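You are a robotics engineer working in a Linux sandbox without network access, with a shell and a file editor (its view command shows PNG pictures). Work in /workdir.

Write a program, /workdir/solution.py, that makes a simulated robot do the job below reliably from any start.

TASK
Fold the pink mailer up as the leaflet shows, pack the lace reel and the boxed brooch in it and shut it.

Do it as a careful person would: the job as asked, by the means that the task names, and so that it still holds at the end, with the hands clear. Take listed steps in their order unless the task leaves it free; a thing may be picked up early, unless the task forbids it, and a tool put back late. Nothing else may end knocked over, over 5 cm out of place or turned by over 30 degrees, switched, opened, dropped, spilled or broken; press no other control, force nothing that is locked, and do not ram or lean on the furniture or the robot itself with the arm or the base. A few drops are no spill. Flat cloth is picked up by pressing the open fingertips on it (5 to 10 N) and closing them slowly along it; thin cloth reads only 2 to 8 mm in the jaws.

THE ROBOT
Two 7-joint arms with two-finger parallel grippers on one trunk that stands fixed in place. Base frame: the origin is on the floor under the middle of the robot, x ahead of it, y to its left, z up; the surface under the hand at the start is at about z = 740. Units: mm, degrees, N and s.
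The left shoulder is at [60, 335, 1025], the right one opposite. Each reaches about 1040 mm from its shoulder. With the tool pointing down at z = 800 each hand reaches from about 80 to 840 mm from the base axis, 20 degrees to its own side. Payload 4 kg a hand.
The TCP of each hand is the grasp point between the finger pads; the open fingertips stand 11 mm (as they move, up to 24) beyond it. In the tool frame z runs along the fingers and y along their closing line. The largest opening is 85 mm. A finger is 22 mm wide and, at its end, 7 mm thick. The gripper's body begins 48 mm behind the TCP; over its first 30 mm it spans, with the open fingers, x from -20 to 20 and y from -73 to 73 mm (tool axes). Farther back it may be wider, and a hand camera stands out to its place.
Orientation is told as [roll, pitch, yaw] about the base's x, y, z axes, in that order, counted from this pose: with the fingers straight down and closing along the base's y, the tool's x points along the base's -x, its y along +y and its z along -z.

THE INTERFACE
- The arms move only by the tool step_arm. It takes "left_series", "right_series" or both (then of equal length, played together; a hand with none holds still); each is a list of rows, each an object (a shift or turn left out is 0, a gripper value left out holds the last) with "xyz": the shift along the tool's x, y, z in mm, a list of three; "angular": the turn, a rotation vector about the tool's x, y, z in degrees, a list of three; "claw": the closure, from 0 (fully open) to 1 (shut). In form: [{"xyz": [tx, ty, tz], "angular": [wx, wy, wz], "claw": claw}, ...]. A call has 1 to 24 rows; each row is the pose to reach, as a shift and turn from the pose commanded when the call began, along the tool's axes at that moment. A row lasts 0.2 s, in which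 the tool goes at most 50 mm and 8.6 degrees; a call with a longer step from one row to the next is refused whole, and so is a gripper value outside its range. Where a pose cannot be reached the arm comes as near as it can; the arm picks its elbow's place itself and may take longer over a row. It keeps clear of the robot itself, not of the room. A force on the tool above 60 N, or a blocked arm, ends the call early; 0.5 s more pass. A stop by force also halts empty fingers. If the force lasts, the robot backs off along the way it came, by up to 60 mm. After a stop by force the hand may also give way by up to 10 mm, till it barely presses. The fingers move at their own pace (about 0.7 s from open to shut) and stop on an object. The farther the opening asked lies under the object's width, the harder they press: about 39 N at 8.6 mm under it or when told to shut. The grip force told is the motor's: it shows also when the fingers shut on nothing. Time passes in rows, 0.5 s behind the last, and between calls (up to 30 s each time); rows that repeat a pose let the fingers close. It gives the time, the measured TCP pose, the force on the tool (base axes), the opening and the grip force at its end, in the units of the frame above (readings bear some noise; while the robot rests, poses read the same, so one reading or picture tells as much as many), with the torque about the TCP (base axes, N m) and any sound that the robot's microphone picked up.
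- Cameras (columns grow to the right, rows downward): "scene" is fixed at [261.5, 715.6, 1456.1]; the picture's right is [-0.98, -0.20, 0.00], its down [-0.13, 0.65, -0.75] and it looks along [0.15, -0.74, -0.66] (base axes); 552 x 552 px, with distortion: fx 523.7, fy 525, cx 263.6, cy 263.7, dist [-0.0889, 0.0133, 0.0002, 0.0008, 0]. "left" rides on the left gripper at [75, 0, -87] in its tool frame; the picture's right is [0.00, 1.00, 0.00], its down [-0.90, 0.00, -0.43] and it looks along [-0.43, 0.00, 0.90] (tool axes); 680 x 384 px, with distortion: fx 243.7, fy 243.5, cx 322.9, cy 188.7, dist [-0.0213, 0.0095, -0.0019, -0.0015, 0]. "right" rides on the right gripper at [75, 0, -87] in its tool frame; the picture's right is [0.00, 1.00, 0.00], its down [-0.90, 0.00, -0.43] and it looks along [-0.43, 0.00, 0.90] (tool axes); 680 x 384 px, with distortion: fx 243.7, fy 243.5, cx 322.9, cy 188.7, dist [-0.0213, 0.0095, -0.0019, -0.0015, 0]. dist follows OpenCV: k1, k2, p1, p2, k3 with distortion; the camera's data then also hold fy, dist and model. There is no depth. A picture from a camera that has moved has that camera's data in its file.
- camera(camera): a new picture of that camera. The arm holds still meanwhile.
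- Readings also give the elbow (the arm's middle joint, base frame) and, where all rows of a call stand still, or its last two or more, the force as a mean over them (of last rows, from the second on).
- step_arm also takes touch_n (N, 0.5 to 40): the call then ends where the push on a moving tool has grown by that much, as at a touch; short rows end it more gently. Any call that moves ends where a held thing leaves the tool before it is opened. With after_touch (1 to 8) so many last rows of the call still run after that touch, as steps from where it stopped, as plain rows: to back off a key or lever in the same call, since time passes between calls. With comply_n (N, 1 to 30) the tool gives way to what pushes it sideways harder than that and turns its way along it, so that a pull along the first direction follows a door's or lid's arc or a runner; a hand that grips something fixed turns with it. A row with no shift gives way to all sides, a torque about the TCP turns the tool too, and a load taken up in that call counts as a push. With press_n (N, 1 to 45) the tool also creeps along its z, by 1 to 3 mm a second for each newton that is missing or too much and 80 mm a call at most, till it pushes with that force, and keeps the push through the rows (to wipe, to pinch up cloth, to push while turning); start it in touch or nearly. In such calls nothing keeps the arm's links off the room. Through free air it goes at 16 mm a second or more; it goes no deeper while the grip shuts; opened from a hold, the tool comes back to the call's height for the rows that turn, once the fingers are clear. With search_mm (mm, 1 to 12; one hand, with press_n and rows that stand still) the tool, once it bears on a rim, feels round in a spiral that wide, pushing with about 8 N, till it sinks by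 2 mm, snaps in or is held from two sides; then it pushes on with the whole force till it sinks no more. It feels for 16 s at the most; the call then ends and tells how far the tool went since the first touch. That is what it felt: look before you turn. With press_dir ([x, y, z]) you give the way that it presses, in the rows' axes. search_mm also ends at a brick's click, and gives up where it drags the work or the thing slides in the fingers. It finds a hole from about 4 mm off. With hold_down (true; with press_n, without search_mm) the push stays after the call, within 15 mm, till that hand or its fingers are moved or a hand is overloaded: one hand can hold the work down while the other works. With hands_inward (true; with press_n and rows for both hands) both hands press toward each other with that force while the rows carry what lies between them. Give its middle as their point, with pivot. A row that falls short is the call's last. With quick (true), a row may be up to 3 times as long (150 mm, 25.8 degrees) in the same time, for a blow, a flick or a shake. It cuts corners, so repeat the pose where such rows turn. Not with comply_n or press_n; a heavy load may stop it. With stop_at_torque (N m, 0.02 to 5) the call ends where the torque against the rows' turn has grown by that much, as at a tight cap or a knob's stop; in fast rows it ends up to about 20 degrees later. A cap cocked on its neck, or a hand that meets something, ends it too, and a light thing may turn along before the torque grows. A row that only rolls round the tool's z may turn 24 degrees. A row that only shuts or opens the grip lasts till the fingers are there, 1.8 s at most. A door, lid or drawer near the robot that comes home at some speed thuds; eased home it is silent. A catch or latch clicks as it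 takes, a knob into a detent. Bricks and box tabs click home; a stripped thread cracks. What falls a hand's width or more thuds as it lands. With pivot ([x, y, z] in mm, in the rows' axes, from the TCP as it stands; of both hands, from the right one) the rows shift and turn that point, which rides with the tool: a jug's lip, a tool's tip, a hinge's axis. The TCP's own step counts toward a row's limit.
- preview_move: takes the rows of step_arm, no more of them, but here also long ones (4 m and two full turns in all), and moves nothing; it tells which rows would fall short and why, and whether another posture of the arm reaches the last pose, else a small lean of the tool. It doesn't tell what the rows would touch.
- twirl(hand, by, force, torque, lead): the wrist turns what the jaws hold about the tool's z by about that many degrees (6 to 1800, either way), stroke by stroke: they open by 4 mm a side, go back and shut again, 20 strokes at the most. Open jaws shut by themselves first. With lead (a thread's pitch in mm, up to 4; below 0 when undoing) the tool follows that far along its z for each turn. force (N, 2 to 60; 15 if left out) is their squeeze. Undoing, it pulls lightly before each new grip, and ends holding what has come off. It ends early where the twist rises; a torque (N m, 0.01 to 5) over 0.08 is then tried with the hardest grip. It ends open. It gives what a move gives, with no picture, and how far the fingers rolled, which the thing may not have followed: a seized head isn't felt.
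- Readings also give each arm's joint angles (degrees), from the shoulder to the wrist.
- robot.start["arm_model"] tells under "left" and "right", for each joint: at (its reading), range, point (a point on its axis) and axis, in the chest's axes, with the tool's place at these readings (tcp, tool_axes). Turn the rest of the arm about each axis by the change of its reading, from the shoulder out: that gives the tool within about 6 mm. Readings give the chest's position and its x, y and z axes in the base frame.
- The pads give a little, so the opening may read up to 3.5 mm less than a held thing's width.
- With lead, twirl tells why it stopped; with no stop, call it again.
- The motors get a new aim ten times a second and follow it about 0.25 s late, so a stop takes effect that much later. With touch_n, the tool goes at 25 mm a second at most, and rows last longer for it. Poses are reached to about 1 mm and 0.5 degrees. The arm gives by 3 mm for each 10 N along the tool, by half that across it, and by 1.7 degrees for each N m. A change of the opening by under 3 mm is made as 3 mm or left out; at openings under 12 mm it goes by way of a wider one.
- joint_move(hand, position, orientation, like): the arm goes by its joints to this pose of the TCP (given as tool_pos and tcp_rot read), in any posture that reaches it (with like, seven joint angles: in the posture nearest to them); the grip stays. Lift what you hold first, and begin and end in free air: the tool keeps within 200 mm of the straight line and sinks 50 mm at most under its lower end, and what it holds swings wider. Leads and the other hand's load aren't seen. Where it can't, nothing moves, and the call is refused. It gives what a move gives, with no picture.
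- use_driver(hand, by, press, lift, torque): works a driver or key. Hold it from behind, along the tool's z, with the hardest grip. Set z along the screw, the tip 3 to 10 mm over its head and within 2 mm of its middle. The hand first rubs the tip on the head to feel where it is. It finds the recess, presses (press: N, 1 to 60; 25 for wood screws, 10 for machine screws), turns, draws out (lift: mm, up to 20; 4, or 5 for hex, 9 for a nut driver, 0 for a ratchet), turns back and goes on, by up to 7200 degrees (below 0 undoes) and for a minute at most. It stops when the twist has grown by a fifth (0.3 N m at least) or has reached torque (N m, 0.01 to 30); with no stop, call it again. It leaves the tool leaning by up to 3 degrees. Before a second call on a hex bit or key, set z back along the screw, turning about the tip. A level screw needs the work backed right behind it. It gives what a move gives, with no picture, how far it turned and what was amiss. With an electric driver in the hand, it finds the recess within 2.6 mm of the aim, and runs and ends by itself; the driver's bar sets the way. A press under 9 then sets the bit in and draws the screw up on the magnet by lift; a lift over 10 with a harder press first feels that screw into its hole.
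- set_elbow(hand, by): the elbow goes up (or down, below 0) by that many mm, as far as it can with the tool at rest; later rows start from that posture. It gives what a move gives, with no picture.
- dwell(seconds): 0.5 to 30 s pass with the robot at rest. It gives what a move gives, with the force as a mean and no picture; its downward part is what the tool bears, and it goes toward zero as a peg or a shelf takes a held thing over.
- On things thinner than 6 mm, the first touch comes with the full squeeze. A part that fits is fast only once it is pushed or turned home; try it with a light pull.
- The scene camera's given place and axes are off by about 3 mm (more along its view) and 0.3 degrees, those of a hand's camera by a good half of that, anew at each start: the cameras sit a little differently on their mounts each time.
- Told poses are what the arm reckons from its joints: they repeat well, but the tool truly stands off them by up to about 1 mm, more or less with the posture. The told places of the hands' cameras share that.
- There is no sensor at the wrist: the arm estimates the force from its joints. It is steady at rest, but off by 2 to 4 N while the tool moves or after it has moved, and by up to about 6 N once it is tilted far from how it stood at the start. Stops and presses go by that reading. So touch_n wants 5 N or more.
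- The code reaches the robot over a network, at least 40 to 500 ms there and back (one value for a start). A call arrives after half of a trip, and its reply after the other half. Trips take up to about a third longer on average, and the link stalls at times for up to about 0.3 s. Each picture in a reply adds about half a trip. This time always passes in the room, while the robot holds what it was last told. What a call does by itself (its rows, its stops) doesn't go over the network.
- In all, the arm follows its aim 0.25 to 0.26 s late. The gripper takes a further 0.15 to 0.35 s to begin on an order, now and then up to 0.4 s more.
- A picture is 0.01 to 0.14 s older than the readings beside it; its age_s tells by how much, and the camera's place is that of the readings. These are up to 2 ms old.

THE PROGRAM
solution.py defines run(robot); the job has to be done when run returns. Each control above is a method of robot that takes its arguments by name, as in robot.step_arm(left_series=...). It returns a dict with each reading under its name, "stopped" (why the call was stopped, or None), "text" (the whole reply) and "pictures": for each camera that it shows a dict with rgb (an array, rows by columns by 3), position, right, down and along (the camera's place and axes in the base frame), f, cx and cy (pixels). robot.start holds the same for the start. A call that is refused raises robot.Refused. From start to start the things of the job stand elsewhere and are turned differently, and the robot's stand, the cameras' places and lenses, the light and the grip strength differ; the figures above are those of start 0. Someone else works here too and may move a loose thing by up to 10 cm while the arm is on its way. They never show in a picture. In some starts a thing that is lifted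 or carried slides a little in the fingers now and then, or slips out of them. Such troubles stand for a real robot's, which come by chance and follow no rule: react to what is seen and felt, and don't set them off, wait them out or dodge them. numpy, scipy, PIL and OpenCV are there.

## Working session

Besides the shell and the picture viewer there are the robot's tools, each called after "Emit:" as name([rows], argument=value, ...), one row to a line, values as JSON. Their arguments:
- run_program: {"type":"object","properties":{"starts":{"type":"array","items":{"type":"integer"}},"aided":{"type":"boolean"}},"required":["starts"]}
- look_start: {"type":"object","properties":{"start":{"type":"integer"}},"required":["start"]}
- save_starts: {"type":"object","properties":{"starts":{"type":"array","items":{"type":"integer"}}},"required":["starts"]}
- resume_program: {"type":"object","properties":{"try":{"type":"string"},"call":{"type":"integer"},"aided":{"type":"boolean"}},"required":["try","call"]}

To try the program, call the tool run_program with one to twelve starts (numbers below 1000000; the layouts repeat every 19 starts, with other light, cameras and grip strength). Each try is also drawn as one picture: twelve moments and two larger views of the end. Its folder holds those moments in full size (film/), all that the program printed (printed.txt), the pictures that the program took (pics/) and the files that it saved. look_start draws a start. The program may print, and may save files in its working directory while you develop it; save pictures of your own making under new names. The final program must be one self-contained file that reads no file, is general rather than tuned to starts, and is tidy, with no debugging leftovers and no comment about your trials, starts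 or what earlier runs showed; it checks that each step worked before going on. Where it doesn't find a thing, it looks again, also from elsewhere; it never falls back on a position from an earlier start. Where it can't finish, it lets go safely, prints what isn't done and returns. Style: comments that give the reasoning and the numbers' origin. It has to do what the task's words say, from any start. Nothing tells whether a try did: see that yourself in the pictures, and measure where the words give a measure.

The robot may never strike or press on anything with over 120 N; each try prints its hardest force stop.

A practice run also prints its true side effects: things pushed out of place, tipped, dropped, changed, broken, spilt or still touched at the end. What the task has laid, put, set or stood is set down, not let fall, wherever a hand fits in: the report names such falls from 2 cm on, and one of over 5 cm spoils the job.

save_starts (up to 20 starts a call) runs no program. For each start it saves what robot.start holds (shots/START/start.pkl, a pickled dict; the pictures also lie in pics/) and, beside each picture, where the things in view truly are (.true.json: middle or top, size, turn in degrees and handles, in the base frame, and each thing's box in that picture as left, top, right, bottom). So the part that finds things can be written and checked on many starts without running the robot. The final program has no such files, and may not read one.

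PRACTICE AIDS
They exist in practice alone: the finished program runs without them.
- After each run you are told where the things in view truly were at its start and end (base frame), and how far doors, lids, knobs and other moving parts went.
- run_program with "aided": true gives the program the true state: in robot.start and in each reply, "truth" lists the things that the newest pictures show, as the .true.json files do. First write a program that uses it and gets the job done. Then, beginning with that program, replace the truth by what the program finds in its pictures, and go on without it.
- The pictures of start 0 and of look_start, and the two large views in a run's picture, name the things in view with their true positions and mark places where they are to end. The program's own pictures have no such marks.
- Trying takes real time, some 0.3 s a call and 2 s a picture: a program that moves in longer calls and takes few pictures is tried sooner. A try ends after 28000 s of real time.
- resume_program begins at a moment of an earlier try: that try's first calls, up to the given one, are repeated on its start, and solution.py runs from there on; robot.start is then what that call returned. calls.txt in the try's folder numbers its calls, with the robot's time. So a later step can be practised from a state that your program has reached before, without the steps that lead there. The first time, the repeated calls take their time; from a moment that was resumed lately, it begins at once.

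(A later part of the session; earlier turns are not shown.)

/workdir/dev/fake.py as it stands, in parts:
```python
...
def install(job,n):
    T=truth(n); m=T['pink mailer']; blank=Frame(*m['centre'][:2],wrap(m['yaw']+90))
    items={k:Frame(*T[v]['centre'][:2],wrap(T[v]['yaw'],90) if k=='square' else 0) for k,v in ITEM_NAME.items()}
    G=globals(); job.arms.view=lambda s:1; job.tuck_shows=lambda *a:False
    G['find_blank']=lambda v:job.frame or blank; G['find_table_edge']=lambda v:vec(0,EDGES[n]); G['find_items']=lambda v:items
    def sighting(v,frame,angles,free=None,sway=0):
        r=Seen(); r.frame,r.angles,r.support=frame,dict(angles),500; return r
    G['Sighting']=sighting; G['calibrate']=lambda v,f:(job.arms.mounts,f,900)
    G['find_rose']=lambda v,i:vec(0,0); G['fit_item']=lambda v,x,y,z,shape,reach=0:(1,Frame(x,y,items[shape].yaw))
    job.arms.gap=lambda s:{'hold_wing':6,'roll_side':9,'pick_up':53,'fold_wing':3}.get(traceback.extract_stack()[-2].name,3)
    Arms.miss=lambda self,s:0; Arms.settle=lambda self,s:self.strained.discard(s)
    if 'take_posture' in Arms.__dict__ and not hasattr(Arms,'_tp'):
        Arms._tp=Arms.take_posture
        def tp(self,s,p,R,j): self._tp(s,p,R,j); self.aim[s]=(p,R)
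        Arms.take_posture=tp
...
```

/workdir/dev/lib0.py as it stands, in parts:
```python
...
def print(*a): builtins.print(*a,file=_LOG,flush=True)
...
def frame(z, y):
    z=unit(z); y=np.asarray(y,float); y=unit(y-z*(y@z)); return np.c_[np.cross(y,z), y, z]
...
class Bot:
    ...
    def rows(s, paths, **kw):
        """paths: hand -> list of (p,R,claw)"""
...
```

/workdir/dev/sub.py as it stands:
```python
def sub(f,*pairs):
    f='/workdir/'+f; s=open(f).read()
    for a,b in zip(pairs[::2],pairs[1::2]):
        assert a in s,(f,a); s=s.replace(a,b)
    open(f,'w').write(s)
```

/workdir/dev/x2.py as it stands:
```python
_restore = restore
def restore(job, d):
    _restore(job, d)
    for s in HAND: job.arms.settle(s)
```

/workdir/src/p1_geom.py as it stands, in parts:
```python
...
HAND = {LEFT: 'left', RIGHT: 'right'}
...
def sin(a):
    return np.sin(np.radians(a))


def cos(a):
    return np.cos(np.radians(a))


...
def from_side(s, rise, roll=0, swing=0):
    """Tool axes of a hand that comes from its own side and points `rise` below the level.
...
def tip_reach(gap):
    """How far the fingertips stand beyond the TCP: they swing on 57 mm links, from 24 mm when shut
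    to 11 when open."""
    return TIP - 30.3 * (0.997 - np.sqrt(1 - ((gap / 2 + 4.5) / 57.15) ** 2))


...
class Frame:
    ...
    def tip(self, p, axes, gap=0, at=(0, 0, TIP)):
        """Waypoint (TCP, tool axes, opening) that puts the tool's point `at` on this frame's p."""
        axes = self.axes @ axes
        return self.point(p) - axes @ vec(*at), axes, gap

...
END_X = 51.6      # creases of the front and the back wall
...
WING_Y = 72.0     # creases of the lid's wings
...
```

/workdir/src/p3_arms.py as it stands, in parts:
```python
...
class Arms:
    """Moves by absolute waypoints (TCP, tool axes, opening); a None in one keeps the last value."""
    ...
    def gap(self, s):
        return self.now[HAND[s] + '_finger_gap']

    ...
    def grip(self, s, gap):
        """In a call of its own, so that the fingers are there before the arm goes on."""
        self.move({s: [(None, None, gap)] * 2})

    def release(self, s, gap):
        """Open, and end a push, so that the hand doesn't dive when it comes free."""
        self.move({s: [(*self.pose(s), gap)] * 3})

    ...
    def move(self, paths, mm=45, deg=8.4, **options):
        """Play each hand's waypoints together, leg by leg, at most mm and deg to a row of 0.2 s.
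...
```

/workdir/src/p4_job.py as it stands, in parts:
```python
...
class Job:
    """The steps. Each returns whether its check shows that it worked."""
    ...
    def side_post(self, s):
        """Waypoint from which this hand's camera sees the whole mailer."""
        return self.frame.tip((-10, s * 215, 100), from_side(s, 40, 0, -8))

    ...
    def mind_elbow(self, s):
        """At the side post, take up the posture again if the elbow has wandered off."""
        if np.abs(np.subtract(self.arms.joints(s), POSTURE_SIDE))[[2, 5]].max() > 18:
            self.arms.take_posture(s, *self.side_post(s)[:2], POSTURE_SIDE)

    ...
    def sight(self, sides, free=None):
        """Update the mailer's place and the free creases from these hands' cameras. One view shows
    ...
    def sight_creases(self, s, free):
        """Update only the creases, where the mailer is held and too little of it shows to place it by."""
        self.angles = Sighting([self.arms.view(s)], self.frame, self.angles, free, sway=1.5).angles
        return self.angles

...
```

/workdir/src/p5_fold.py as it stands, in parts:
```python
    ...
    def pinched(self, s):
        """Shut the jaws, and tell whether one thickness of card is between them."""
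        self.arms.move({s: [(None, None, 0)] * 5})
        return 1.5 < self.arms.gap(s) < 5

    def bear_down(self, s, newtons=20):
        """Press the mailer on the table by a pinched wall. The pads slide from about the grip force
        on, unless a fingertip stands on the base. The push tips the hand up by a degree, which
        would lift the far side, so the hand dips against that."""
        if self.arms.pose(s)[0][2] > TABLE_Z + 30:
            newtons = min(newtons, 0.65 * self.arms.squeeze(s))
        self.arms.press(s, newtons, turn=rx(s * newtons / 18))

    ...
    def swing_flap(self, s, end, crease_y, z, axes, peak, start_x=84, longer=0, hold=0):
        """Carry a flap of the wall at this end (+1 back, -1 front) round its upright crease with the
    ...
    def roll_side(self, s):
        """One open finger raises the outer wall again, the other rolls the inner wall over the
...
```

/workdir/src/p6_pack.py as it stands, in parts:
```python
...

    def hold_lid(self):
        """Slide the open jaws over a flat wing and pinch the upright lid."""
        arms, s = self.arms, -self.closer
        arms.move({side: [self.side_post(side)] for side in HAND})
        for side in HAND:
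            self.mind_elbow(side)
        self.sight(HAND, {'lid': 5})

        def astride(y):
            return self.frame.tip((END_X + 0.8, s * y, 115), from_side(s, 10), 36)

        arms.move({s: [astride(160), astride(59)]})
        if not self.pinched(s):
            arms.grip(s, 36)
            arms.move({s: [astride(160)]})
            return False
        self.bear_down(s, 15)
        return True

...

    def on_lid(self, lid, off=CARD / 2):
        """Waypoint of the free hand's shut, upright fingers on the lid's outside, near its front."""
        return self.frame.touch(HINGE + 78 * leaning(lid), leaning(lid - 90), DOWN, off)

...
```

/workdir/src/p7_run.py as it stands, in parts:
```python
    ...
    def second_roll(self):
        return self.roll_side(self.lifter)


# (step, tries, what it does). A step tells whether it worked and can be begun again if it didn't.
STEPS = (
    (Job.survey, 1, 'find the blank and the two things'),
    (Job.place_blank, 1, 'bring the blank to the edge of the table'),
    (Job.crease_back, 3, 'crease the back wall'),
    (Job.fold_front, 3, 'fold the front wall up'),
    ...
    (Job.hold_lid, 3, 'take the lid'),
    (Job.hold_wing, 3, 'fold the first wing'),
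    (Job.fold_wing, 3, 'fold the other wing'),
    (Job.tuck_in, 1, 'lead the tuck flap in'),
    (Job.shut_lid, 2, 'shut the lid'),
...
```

```bash
cd /workdir && python - <<'E'
exec(open('dev/sub.py').read())
s=open('src/p6_pack.py').read()
a=s.index('    def hold_lid(self):'); b=s.index('    def on_lid(self')
new='''    def astride_wing(self, s, angle, radius, gap):
        """Waypoint of the jaws round a wing of the upright lid, with the tips at this radius."""
        place = (END_X + 0.8 - radius * sin(angle), s * (WING_Y + radius * cos(angle)), 115)
        return self.frame.tip(place, from_side(s, 10, 0, -angle), gap)

    def hold_lid(self):
        """Slide the open jaws over a flat wing, as far as the palm allows, and pinch the upright lid."""
        arms, s = self.arms, -self.closer
        arms.move({side: [self.side_post(side)] for side in HAND})
        for side in HAND:
            self.mind_elbow(side)
        self.sight(HAND, {'lid': 5})
        arms.move({s: [self.astride_wing(s, 0, radius, 36) for radius in (88, -13)]})
        if not self.pinched(s):
            arms.grip(s, 36)
            arms.move({s: [self.astride_wing(s, 0, 88, 36)]})
            return False
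        self.bear_down(s, 15)
        return True

    def break_crease(self, s):
        """A new crease is half as stiff again for its first 11 degrees. A push that overcomes that
        can twist the box in the other hand, so the wing is first pinched and turned."""
        arms = self.arms
        if arms.gap(s) > 1:  # this hand has held the lid
            arms.release(s, 30)
        else:
            arms.move({s: [self.astride_wing(s, 0, 88, 30)]})
        arms.move({s: [self.astride_wing(s, 0, 10, 30)]})
        arms.move({s: [self.astride_wing(s, angle, 10, 0) for angle in (0, 0, 0, 0, 0, 8, 16, 24, 28, 28)]})
        arms.move({s: [self.astride_wing(s, 18, radius, 24) for radius in (10, 10, 10, 10, 85)]})

    def fold_wing(self, s, peak, hold):
        arms, wing = self.arms, ('wing', s)
        if wing not in self.angles:
            self.break_crease(s)
        free = self.swing_flap(s, 1, WING_Y, 118, from_side(s, 10, 0, -16), peak, longer=2, hold=hold)
        rest = self.angles[wing] = peak * (0.56 if hold else 0.5)
        arms.move({s: [self.frame.tip((-10, s * 200, 150), from_side(s, 30, 0, -8))]})
        if free and self.sight_creases(s, {wing: 15})[wing] > rest - 16:
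            return True
        self.sight([s], {wing: 15})
        return False

    def hold_wing(self):
        """Pinch the folded wing flat on the lid, as a handle to swing the lid by."""
        arms, s = self.arms, self.closer

        def astride(x, y, gap):
            return self.frame.tip((x, s * y, 125), from_side(s, 14, 0, 3), gap, at=(0, 0, tip_reach(gap)))

        arms.move({s: [astride(40, 135, 50)] * 3})
        arms.move({s: [astride(40, 90, 50), astride(40, 52, 50)]}, mm=20)
        arms.move({s: [astride(44, 52, 36), astride(48, 52, 20)] + [astride(51, 52, 0)] * 5})
        if not 4.5 < arms.gap(s) < 14:  # lid and wing, with the crease's bulge
            arms.grip(s, 36)
            arms.move({s: [astride(44, 160, 36)]})
            return False
        self.bear_down(s, 15)
        self.angles['wing', s] = 172
        return True

'''
open('src/p6_pack.py','w').write(s[:a]+new+s[b:])
sub('src/p7_run.py','''        return self.roll_side(self.lifter)
''','''        return self.roll_side(self.lifter)

    def first_wing(self):
        return self.fold_wing(self.closer, 140, hold=0)  # far enough for the jaws to go round it

    def second_wing(self):
        return self.fold_wing(-self.closer, 172, hold=1.5)  # to rest a little past square
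''',
'''    (Job.hold_wing, 3, 'fold the first wing'),
    (Job.fold_wing, 3, 'fold the other wing'),
''','''    (Job.first_wing, 3, 'fold the first wing'),
    (Job.hold_wing, 3, 'take the lid by that wing'),
    (Job.second_wing, 3, 'fold the other wing'),
''')
E
cat > dev/x3.py <<'E'
_mv = Arms.play
def play(self, rows, **o):
    st = [f.name for f in traceback.extract_stack()]
    if not ('swing_flap' in st and len(rows[list(rows)[0]]) > 9 and getattr(self, 'fine', 0)): return _mv(self, rows, **o)
    self.fine = 0
    n = max(map(len, rows.values()))
    for i in range(0, n, 1): _mv(self, {s: r[i:i + 1] for s, r in rows.items()}, **o)
    return True
_bc = Job.break_crease
def break_crease(self, s):
    _bc(self, s)
    p, R = self.arms.aim[s]
    self.arms.move({s: [self.frame.tip((-10, s * 200, 150), from_side(s, 30, 0, -8))]})
    keep = dict(self.angles)
    for prior in (70, 96):
        self.angles = {**keep, ('wing', s): prior}; self.sight_creases(s, {('wing', s): 15})
    self.angles = keep
    self.arms.move({s: [(p, R, None)]})
Job.break_crease = break_crease
E
sed -i "s/'fold_wing':3/'break_crease':0/" dev/fake.py
python dev/build.py hold_lid.. 074_start42 +dev/x2.py +dev/x3.py
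```

```text
resume 074_start42 call 149
['hold_lid', 'first_wing', 'hold_wing', 'second_wing', 'tuck_in', 'shut_lid', 'clear_hands']
```

Emit:
resume_program(try="073_start42", call=144, aided=true)

```text
start 42: the program ran to its end; ended at 458 s after 54 calls; force stops 0; side effects: none; picture: runs/077_start42/film.png
truly, at the start (base frame, mm): pink mailer middle [507.0, -117.0, 741.0], turned -54.0 degrees; lace reel middle [497.0, 167.0, 749.0], turned -171.0 degrees; pink mailer inside top [510.0, -114.0, 743.0], turned -54.0 degrees; boxed brooch middle [546.0, -477.0, 749.0], turned 76.0 degrees; pink mailer left lid wing middle [584.0, 57.0, 741.0], turned to 0.0 degrees (shut 90.0, open 0.0); pink mailer left back ear middle [513.0, 14.0, 741.0], turned to 0.0 degrees (shut 90.0, open 0.0); pink mailer left wall top middle [419.0, 5.0, 741.0], turned to -0.0 degrees (shut 90.0, open 0.0); pink mailer lid middle [640.0, -20.0, 741.0], turned to -0.0 degrees (shut 90.0, open 0.0); pink mailer left outer wall middle [440.0, -24.0, 741.0], turned to -0.0 degrees (shut 90.0, open 0.0); pink mailer right front ear middle [501.0, -248.0, 741.0], turned to -0.0 degrees (shut 90.0, open 0.0); pink mailer back wall middle [575.0, -68.0, 741.0], turned to -0.0 degrees (shut 90.0, open 0.0); pink mailer left inner wall middle [399.0, 32.0, 741.0], turned to -0.0 degrees (shut 90.0, open 0.0); pink mailer tuck flap middle [703.0, 25.0, 741.0], turned to -0.0 degrees (shut 90.0, open 0.0); pink mailer right inner wall middle [615.0, -265.0, 741.0], turned to -0.0 degrees (shut 90.0, open 0.0); pink mailer right wall top middle [595.0, -238.0, 741.0], turned to -0.0 degrees (shut 90.0, open 0.0); pink mailer right outer wall middle [575.0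, -210.0, 741.0], turned to -0.0 degrees (shut 90.0, open 0.0)
truly, at the end (base frame, mm): pink mailer right wall top middle [501.0, -203.0, 804.0], turned to 94.2 degrees (shut 90.0, open 0.0); pink mailer left wall top middle [502.0, -42.0, 804.0], turned to 94.2 degrees (shut 90.0, open 0.0); pink mailer left outer wall middle [502.0, -39.0, 773.0], turned to 89.6 degrees (shut 90.0, open 0.0); pink mailer right outer wall middle [501.0, -206.0, 773.0], turned to 89.6 degrees (shut 90.0, open 0.0); pink mailer right lid wing middle [503.0, -192.0, 779.0], turned to 96.9 degrees (shut 90.0, open 0.0); pink mailer right inner wall middle [501.0, -199.0, 773.0], turned to 85.1 degrees (shut 90.0, open 0.0); pink mailer left inner wall middle [502.0, -46.0, 773.0], turned to 85.2 degrees (shut 90.0, open 0.0); pink mailer left lid wing middle [503.0, -56.0, 780.0], turned to 103.3 degrees (shut 90.0, open 0.0); pink mailer lid middle [502.0, -123.0, 802.0], turned to 91.5 degrees (shut 90.0, open 0.0); pink mailer front wall middle [449.0, -122.0, 773.0], turned to 89.2 degrees (shut 90.0, open 0.0); pink mailer tuck flap middle [452.0, -122.0, 772.0], turned to 88.1 degrees (shut 90.0, open 0.0); pink mailer back wall middle [552.0, -123.0, 773.0], turned to 91.2 degrees (shut 90.0, open 0.0)
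truly, parts that move: pink mailer left lid wing turns from 90 (shut) to 0 (open) degrees: 0 at the start, 0 to 172 on the way, 103.3 at the end; pink mailer left back ear turns from 90 (shut) to 0 (open) degrees: 0 at the start, 0 to 89.4 on the way, 89.4 at the end; pink mailer left wall top turns from 90 (shut) to 0 (open) degrees: -0 at the start, -0 to 94.3 on the way, 94.2 at the end; pink mailer lid turns from 90 (shut) to 0 (open) degrees: -0 at the start, -0 to 91.5 on the way, 91.5 at the end; pink mailer left outer wall turns from 90 (shut) to 0 (open) degrees: -0 at the start, -0 to 89.6 on the way, 89.6 at the end; pink mailer right front ear turns from 90 (shut) to 0 (open) degrees: -0 at the start, -0 to 89.5 on the way, 89.4 at the end; pink mailer back wall turns from 90 (shut) to 0 (open) degrees: -0 at the start, -0 to 91.2 on the way, 91.2 at the end; pink mailer left inner wall turns from 90 (shut) to 0 (open) degrees: -0 at the start, -0 to 87.5 on the way, 85.2 at the end
```

```bash
cd /workdir && dev/L 077 | cut -c1-140
```

```text
/workdir/runs/077_start42
150 t355 hold_lid:1320 l F-1,0,0 e1 g0 r F-2,1,2 e0 g0 [505 -155 1 t0] lbe=89 lfe=89 liw=87 low=90 lwt=92 rbe=89 rfe=89 riw=85 row=90 rwt=94
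   sight [-0.6  1.2  0.1] +- [0.3 0.3 0.2] n155 l 0(nan)
153 t359 hold_lid:1324 r F-2,1,2 e1 g36  bw=89 fw=90  
154 t361 hold_lid:1325 r F-2,2,2 e0 g3    
155 t363 hold_lid:1329 r F-3,1,11 e0 g3 z119.5 G16    
156 t365 break_crease:1339 l F-1,1,1 e0 g30 [505 -155 1 t1]   
157 t367 break_crease:1340 l F-1,0,-2 e1 g30 [505 -155 1 t0]   
158 t370 break_crease:1341 l F0,1,0 e1 g3 [505 -154 1 t0] llw=28  
159 t372 break_crease:1342 l F0,2,-1 e1 g24 [505 -155 1 t0] llw=11  
160 t374 break_crease:1647 l F0,1,0 e1 g0    
   creases llw 70(11)
   creases llw 96(11)
163 t377 break_crease:1652 l F1,0,0 e2 g0    
164 t380 swing_flap:1056 l F-2,3,0 e1 g0 [504 -156 2 t0] llw=137  
165 t383 swing_flap:1060 l F-1,0,0 e1 g0 [504 -155 2 t0] llw=71  
166 t385 fold_wing:1350 l F0,1,0 e1 g0    
   creases llw 67(71)
168 t387 hold_wing:1363 l F-1,2,1 e1 g51    
169 t389 hold_wing:1364 l F0,1,0 e1 g51  llw=119  
170 t392 hold_wing:1365 l F1,-1,0 e1 g6 [505 -154 1 t0] llw=172  
171 t393 hold_wing:1370 l F-2,2,12 e1 g6 z130.7 G20    
172 t395 break_crease:1337 r F-1,1,2 e2 g30    
173 t396 break_crease:1340 r F-2,2,1 e1 g30    
174 t399 break_crease:1341 r F-3,2,1 e0 g3 [505 -153 1 t1] rlw=27  
175 t402 break_crease:1342 r F-3,1,1 e0 g24  rlw=10  
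176 t403 break_crease:1647 r F-1,2,0 e1 g0 [505 -154 1 t0]   
   creases rlw 70(10)
   creases rlw 96(10)
179 t406 break_crease:1652 r F-2,1,2 e1 g0    
180 t410 swing_flap:1056 r F-5,1,0 e1 g0 [502 -152 -2 t1] rlw=172  
181 t412 swing_flap:1059 l F0,1,12 e4 g6 r F-5,2,0 e1 g0 [502 -152 -1 t1]   
182 t414 swing_flap:1060 r F-2,3,1 e1 g0  rlw=97  
183 t416 fold_wing:1350 r F-1,1,1 e0 g0    
   creases rlw 96(97)
185 t419 tuck_in:1404 r F0,1,0 e1 g0    
186 t423 tuck_in:1407 r F0,0,4 e2 g0  l=2 tf=89  
187 t426 swing:1401 l F0,2,9 e2 g6 r F-3,-1,2 e0 g0 [504 -153 0 t1] l=51 tf=113  
188 t428 swing:1401 l F1,2,9 e2 g6 r F-3,0,-1 e1 g0 [507 -154 1 t0] l=64 tf=109  
189 t429 swing:1401 l F2,0,9 e2 g6 r F-3,0,-1 e1 g0  l=66 tf=106  
190 t431 tuck_in:1414 r F-2,-1,0 e1 g0    
   tuck_shows False
192 t433 tuck_in:1421 r F0,0,0 e1 g0  tf=105  
193 t434 tuck_in:1422 l F0,0,8 e3 g14  liw=85 llw=155 lwt=94  
194 t436 tuck_in:1423 l F0,0,0 e7 g16 [501 -123 0 t0] llw=103  
195 t439 shut_lid:1432 r F-1,1,0 e1 g0  l=88 tf=92  
196 t441 shut_lid:1433 r F-4,0,10 e5 g0 z86.4 G10  l=92 tf=88  
197 t445 shut_lid:1434 l F0,0,0 e1 g16 r F-4,0,10 e0 g0    
198 t446 shut_lid:1435 r F-1,0,0 e5 g0    
199 t451 shut_lid:1436 l F0,1,0 e0 g0 r F0,1,0 e1 g0    
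200 t455 shut_lid:1437 l F0,1,0 e0 g0 r F0,1,0 e1 g0    
   sight [-1.1  1.3 -0.3] +- [0.3 0.3 0.2] n204 l 90(92)
    lace reel true [22. 25. 12.] -171.0 0 seen [22.3 -2.1  0. ] 0.0
    boxed brooch true [ -7. -35.  12.] 90.0 0 seen [ -8.4 -62.3   0. ] -1.0
203 t458 clear_hands:1444 l F-1,1,0 e1 g85 r F0,0,0 e1 g85  bw=91  
ALL DONE bw=91 fw=89 l=92 lbe=89 lfe=89 liw=85 llw=103 low=90 lwt=94 rbe=89 rfe=89 riw=85 rlw=97 row=90 rwt=94 tf=88
```

```bash
cd /workdir && grep -H "== tuck_in done" runs/06*/log.txt runs/07*/log.txt | sed -E 's/runs\/([0-9]+)_start([0-9]+).*err \[ *([-0-9.]+) +([-0-9.]+) +([-0-9.]+) *\]/\2:\4/' | tr '\n' ' '; python - <<'E'
from PIL import Image,ImageDraw
import glob
F=sorted(glob.glob('/workdir/runs/077_start42/pics/*.png'))
print([f[-13:-4] for f in F[-12:]])
F=[F[i] for i in (-8,-7,-5,-4)]
W=Image.new('RGB',(340*4,300))
for i,f in enumerate(F):
    im=Image.open(f).convert('RGB').crop((160,0,500,300)); ImageDraw.Draw(im).text((4,4),f.split('/')[-1],fill='yellow'); W.paste(im,(340*i,0))
W.save('/workdir/m1.png')
E
```

```text
3:-1.2 4:-9.4 19:-12.1 28:-25.6 33:-7.5 17:-17.5 20:-21.9 24:-4.9 31:-13.4 6:-20.4 8:-10.2 13:-34.2 2:-21.4 10:-29.3 15:-33.6 16:-13.2 7:-22.9 16:-14.2 42:-26.7 42:-30.8 ['/179_left', '180_right', '/190_left', '/191_left', '/196_left', '207_right', '208_right', '215_right', '222_right', '/233_left', '234_right']
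```

View /workdir/m1.png

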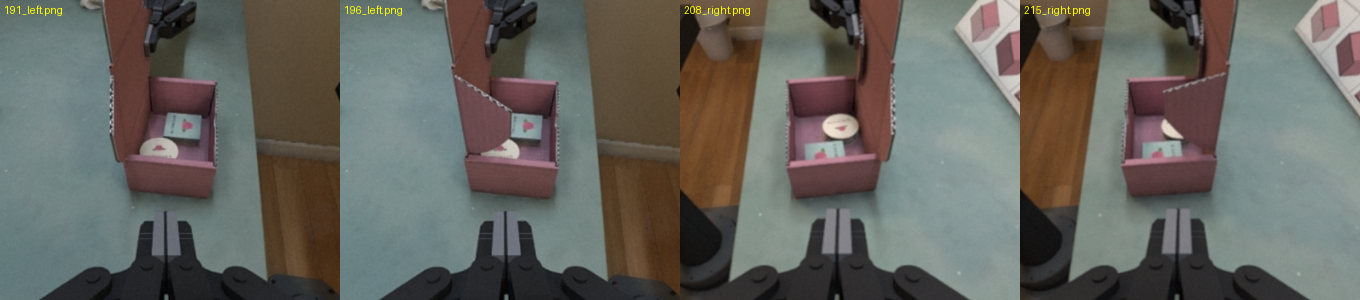

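```bash
cd /workdir && wc -l src/*.py && cat src/p6_pack.py
```

```text
  189 src/p1_geom.py
  300 src/p2_vision.py
  139 src/p3_arms.py
  236 src/p4_job.py
  312 src/p5_fold.py
  280 src/p6_pack.py
   75 src/p7_run.py
 1531 total

    def let_go_of_box(self):
        """With both hands off, see whether the side walls stay up."""
        arms, s = self.arms, -self.lifter
        arms.release(s, 35)
        arms.move({s: [self.frame.tip((-52, s * 50, 90), from_side(s, 60), 35), self.side_post(s)],
                   -s: [(None, None, None), self.side_post(-s)]})
        seen = self.sight(HAND, {'lid': 5, **{('outer', s): 5 for s in HAND}})
        self.closer = self.hand_for(self.items['round'])
        return all(abs(seen.angles['outer', s] - 90) < 12 for s in HAND)

    # -- Packing ----------------------------------------------------------------------------------

    def hand_for(self, item):
        return LEFT if self.frame.local(item.origin)[1] > 0 else RIGHT

    def plan_grasp(self, shape):
        """(hand, Frame of the thing turned to the jaws, lean) with room for the wrist and the hand.

        The jaws close across the box. The reel goes to the back of it, so that hand leans away
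        from the lid. The last joint's range lets a hand turn inward only."""
        item = self.items[shape]
        s, mailer = self.hand_for(item), rim_points(self.frame, self.angles)
        if shape == 'round':
            choices = [(s * yaw, 17) for yaw in range(0, 181, 15)]
        else:
            choices = [(s * ((s * item.yaw + 20) % 90 - 20 + more), lean) for lean in (0, 10) for more in (0, 90)]

        def want(choice):
            position, axes, _ = waypoint = self.gripping(Frame(item.x, item.y, choice[0]), shape, choice[1], 0, 0)
            hand = position + HAND_CORNERS @ axes.T
            clearance = np.linalg.norm(hand[:, None] - mailer, axis=2).min()
            return max(ROOM[0] + 10 - wrist_room(s, waypoint), 0) + 2 * max(25 - clearance, 0)

        yaw, lean = min(choices, key=want)
        return s, Frame(item.x, item.y, yaw), lean

    @staticmethod
    def gripping(place, shape, lean, z, gap, tilt=0):
        """Waypoint of the jaws round a thing that is z above this place. The tilt is about its lower
        edge on the side that the hand then leans to."""
        tips = vec(GRIP_X[shape], 0, 5 + 11 * sin(lean))  # their lowest corner 5 mm up the thing
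        edge = vec(0, -np.sign(tilt) * ITEM_WIDTH / 2, 0)
        return place.tip(edge + rx(tilt) @ (tips - edge) + vec(0, 0, z), rx(tilt) @ ry(-lean) @ DOWN, gap,
                         at=(0, 0, tip_reach(ITEM_WIDTH)))

    def spot_item(self, s, shape):
        """Note where this hand's camera shows the thing. Returns the view, or None if it isn't there."""
        view, item = self.arms.view(s), self.items[shape]
        score, place = fit_item(view, item.x, item.y, TABLE_Z + ITEM_HEIGHT, shape, reach=50)
        place = place if score > ITEM_SCORE else find_items([view]).get(shape)
        self.items[shape] = place or self.search_item(shape)
        return view if place else None

    def search_item(self, shape):
        """Look over the table from above, from several places."""
        for x, y in SURVEY:
            place = find_items(self.look_down(x, y, self.frame.y / 2)).get(shape)
            if place:
                return place
        raise Failed('the %s is not to be seen' % ITEM_NAME[shape])

    def pick_up(self, shape):
        """Returns the hand that holds the thing, its place and the hand's lean; None if it failed."""
        arms = self.arms
        s, planned, lean = self.plan_grasp(shape)
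        arms.move({s: [self.gripping(planned, shape, lean, 110, 85)]})
        view, item = self.spot_item(s, shape), self.items[shape]
        if not view or item.offset(planned)[0] > 12:
            return None
        place = Frame(item.x, item.y, planned.yaw + (wrap(item.yaw - planned.yaw, 90) if shape == 'square' else 0))
        # It may be moved at any time, and jaws that shut beside its middle would tip it over.
        rose = find_rose(view, item)
        if all(arms.move({s: [self.gripping(place, shape, lean, z, 85)]}, **options)
               and np.linalg.norm(find_rose(arms.view(s), item) - rose) < 4
               for z, options in ((28, {}), (0, {'touch_n': 10}))):
            arms.move({s: [(None, None, 44)] * 5})
            if abs(arms.gap(s) - 53) < 4:
                return s, place, lean
            arms.grip(s, 85)
        arms.move({s: [self.gripping(place, shape, lean, 110, 85)]})
        self.spot_item(s, shape)
        return None

    def pack(self, shape):
        """The hand's links are wider than the box leaves room for beside a wall, so the thing is
        tilted, set down on its inner edge and let go. It is carried low for as long as it can be."""
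        arms = self.arms
        held = self.pick_up(shape)
        if not held:
            return False
        s, place, lean = held
        # Nothing holds the box, so it may have been moved. If not, two cameras have placed it better.
        known = self.frame
        if self.sight([-s]).frame.offset(known)[0] < 8:
            self.frame = known
        side = self.closer if shape == 'round' else -self.closer
        x, y = SLOT[shape]

        def over_slot(z, gap, back=0, inward=0):
            slot = self.frame.shifted(x - back, side * (y - inward))
            return self.gripping(slot, shape, lean, CARD + 0.5 + z, gap, side * 17)

        beside = self.frame.shifted(-20, s * 215)
        try:
            arms.move({s: [self.gripping(place, shape, lean, 15, 44), self.gripping(beside, shape, lean, 18, 44),
                           self.gripping(self.frame.shifted(-20, s * 135), shape, lean, 78, 44),
                           over_slot(75, 44, 12, 15), over_slot(40, 44, 4, 8), over_slot(14, 44)]}, carrying=True)
            arms.move({s: [over_slot(0, 44)]}, carrying=True, touch_n=8)
        except Slipped:
            self.items[shape] = Frame(*arms.pose(s)[0][:2], 0)
            if abs(self.frame.local(arms.pose(s)[0])[1]) > SIDE_Y:
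                arms.move({s: [(arms.pose(s)[0] + vec(0, 0, 80), None, 85)]})
                return False
        arms.release(s, 62)
        arms.move({s: [(arms.aim[s][0] + vec(0, 0, 20), None, 62), over_slot(55, 62, 0, 8), over_slot(110, 62, 20, 8),
                       self.frame.tip((0, 0, 125), DOWN, 85)]})
        found = self.find_in_box(s, shape)
        self.mind_wrist(s)
        arms.move({s: [self.frame.tip((-20, s * 140, 140), from_side(s, 70, 45), 85), self.side_post(s)]})
        return found

    def find_in_box(self, s, shape):
        """Whether the thing lies in the box. The walls' shade weakens its outline there."""
        z = TABLE_Z + CARD + ITEM_HEIGHT
        score, place = fit_item(self.arms.view(s), self.frame.x, self.frame.y, z, shape, reach=50)
        if score > 0.4:
            self.items[shape] = place
        return score > 0.4

    # -- The lid ----------------------------------------------------------------------------------
    #
    # It has no catch: only the tuck flap's spring against the front wall keeps it shut. So that
    # flap is bent no farther than it takes to enter, and is held from its first bend until it is in.

    def astride_wing(self, s, angle, radius, gap):
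        """Waypoint of the jaws round a wing of the upright lid, with the tips at this radius."""
        place = (END_X + 0.8 - radius * sin(angle), s * (WING_Y + radius * cos(angle)), 115)
        return self.frame.tip(place, from_side(s, 10, 0, -angle), gap)

    def hold_lid(self):
        """Slide the open jaws over a flat wing, as far as the palm allows, and pinch the upright lid."""
        arms, s = self.arms, -self.closer
        arms.move({side: [self.side_post(side)] for side in HAND})
        for side in HAND:
            self.mind_elbow(side)
        self.sight(HAND, {'lid': 5})
        arms.move({s: [self.astride_wing(s, 0, radius, 36) for radius in (88, -13)]})
        if not self.pinched(s):
            arms.grip(s, 36)
            arms.move({s: [self.astride_wing(s, 0, 88, 36)]})
            return False
        self.bear_down(s, 15)
        return True

    def break_crease(self, s):
        """A new crease is half as stiff again for its first 11 degrees. A push that overcomes that
        can twist the box in the other hand, so the wing is first pinched and turned."""
        arms = self.arms
        if arms.gap(s) > 1:  # this hand has held the lid
            arms.release(s, 30)
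        else:
            arms.move({s: [self.astride_wing(s, 0, 88, 30)]})
        arms.move({s: [self.astride_wing(s, 0, 10, 30)]})
        arms.move({s: [self.astride_wing(s, angle, 10, 0) for angle in (0, 0, 0, 0, 0, 8, 16, 24, 28, 28)]})
        arms.move({s: [self.astride_wing(s, 18, radius, 24) for radius in (10, 10, 10, 10, 85)]})

    def fold_wing(self, s, peak, hold):
        arms, wing = self.arms, ('wing', s)
        if wing not in self.angles:
            self.break_crease(s)
        free = self.swing_flap(s, 1, WING_Y, 118, from_side(s, 10, 0, -16), peak, longer=2, hold=hold)
        rest = self.angles[wing] = peak * (0.56 if hold else 0.5)
        arms.move({s: [self.frame.tip((-10, s * 200, 150), from_side(s, 30, 0, -8))]})
        if free and self.sight_creases(s, {wing: 15})[wing] > rest - 16:
            return True
        self.sight([s], {wing: 15})
        return False

    def hold_wing(self):
        """Pinch the folded wing flat on the lid, as a handle to swing the lid by."""
        arms, s = self.arms, self.closer

        def astride(x, y, gap):
            return self.frame.tip((x, s * y, 125), from_side(s, 14, 0, 3), gap, at=(0, 0, tip_reach(gap)))

        arms.move({s: [astride(40, 135, 50)] * 3})
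        arms.move({s: [astride(40, 90, 50), astride(40, 52, 50)]}, mm=20)
        arms.move({s: [astride(44, 52, 36), astride(48, 52, 20)] + [astride(51, 52, 0)] * 5})
        if not 4.5 < arms.gap(s) < 14:  # lid and wing, with the crease's bulge
            arms.grip(s, 36)
            arms.move({s: [astride(44, 160, 36)]})
            return False
        self.bear_down(s, 15)
        self.angles['wing', s] = 172
        return True

    def on_lid(self, lid, off=CARD / 2):
        """Waypoint of the free hand's shut, upright fingers on the lid's outside, near its front."""
        return self.frame.touch(HINGE + 78 * leaning(lid), leaning(lid - 90), DOWN, off)

    def tuck_shows(self, s, lid):
        """Whether this hand's camera shows card where the tuck flap's end is if it has sprung out."""
        view = self.arms.view(s)
        spots = HINGE + LID * leaning(lid) + 42 * leaning(lid + 60) + np.outer(np.arange(-40, 41, 5), (0, 1, 0))
        return view.sample(view.pink, view.project(self.frame.point(spots))[None]).mean() > 0.5

    def tuck_in(self):
        """One hand swings the lid while the other bends the tuck flap and leads it in behind the
        front wall; that hand then takes the lid over. It pushes close to the pinch, or the box
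        would twist in the jaws."""
        arms, s, guide = self.arms, self.closer, -self.closer
        position, axes = arms.pose(s)

        def swung(lid):
            pivot, turn = self.frame.point(HINGE), self.frame.axes @ ry(-lid) @ self.frame.axes.T
            return pivot + turn @ (position - pivot) - vec(0, 0, 1), turn @ axes, 0

        def on_tuck(lid, tuck, radius=38, off=CARD / 2):
            place = HINGE + LID * leaning(lid) + radius * leaning(lid + tuck) + vec(0, s * 15, 0)
            return self.frame.touch(place, leaning(lid + tuck - 90), DOWN, off)

        def swing(*stops, deg):
            """Returns the weight that both hands then put on the box."""
            arms.move({s: [swung(stop[0]) for stop in stops], guide: [on_tuck(*stop) for stop in stops]}, deg=deg)
            return arms.force(s)[2] + arms.force(guide)[2]

        arms.move({guide: [self.frame.tip((20, guide * 170, 230), from_side(guide, 70, 45))]})
        # The flap's tip clears the front wall from 106 degrees on; the box gives way by a few more.
        for bend in (114, 120, 126):
            arms.move({guide: [self.frame.tip((60, guide * 30, 250), DOWN), on_tuck(0, 0, 85, 14),
                               on_tuck(0, 0, off=14), *(on_tuck(0, tuck) for tuck in (0, 20, 45, 70, 92))]}, mm=30)
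            before = swing((8, 95, 42), (20, 98, 46), (35, 106, 48), (48, bend, 48), deg=5)
            for lid, stops in ((62, [(57, bend, 48), (62, bend - 2, 42)]), (65, [(65, bend - 5, 36)])):
                landed = swing(*stops, deg=3) > before + 7  # on the wall's top, it adds 10 N or more
                if landed:
                    break
            arms.move({guide: [on_tuck(lid, 108, 30, 12), on_tuck(lid, 108, -40, 12), self.on_lid(lid, 35)]})
            if not landed and not self.tuck_shows(guide, lid):
                break
            arms.move({guide: [self.frame.tip((0, guide * 30, 260), DOWN)]})
            arms.move({s: [swung(lid) for lid in (45, 30, 15, 0)]}, deg=6)
        else:
            return False
        arms.move({guide: [self.on_lid(67)]})
        arms.release(s, 16)
        arms.move({s: [(arms.aim[s][0] + self.frame.axes @ vec(-8, s * 90, 14), None, 16)]}, mm=20)
        return True

    def shut_lid(self):
        """Press the lid home, and wait while its crease takes the set."""
        arms, s = self.arms, -self.closer
        above = self.frame.tip((-20, s * 140, 160), from_side(s, 70, 45))
        if self.frame.offset(Frame(*arms.aim[s][0][:2], 0))[0] > 120:
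            arms.move({s: [above, self.on_lid(55, 40), self.on_lid(55, 10)]})
        arms.move({s: [self.on_lid(78), self.on_lid(88)]}, touch_n=12)
        arms.press(s, 10, rows=6, hold=False)
        arms.wait(3)
        arms.move({s: [self.on_lid(90, 15)]}, mm=4)
        arms.move({s: [self.on_lid(90, 70), above, self.side_post(s)], -s: [(None, None, 0)] + [self.side_post(-s)]})
        arms.wait(3)
        self.angles.update({'lid': 90, 'tuck': 90, ('wing', LEFT): 98, ('wing', RIGHT): 98})
        return self.sight(HAND, {'lid': 8}).angles['lid'] > 80

    # -- Ending -----------------------------------------------------------------------------------

    def clear_hands(self):
        self.arms.move({s: [self.frame.tip((-30, s * 230, 230), from_side(s, 65), 85)] for s in HAND})
        return True

    def give_up(self):
        """Set down what is carried, open the jaws, and draw the hands back along their fingers."""
        arms = self.arms
        for s in HAND:
            arms.settle(s)
            if abs(arms.gap(s) - 53) < 4 and arms.squeeze(s) > 10:
                arms.move({s: [(arms.aim[s][0] - vec(0, 0, 110), None, None)]}, touch_n=8)
            arms.release(s, min(arms.gap(s) + 12, 85))
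            back = arms.aim[s][0] - 80 * arms.aim[s][1][:, 2]
            arms.move({s: [(back, None, None), (vec(*back[:2], max(back[2], TABLE_Z + 200)), None, None)]}, touch_n=20)
```

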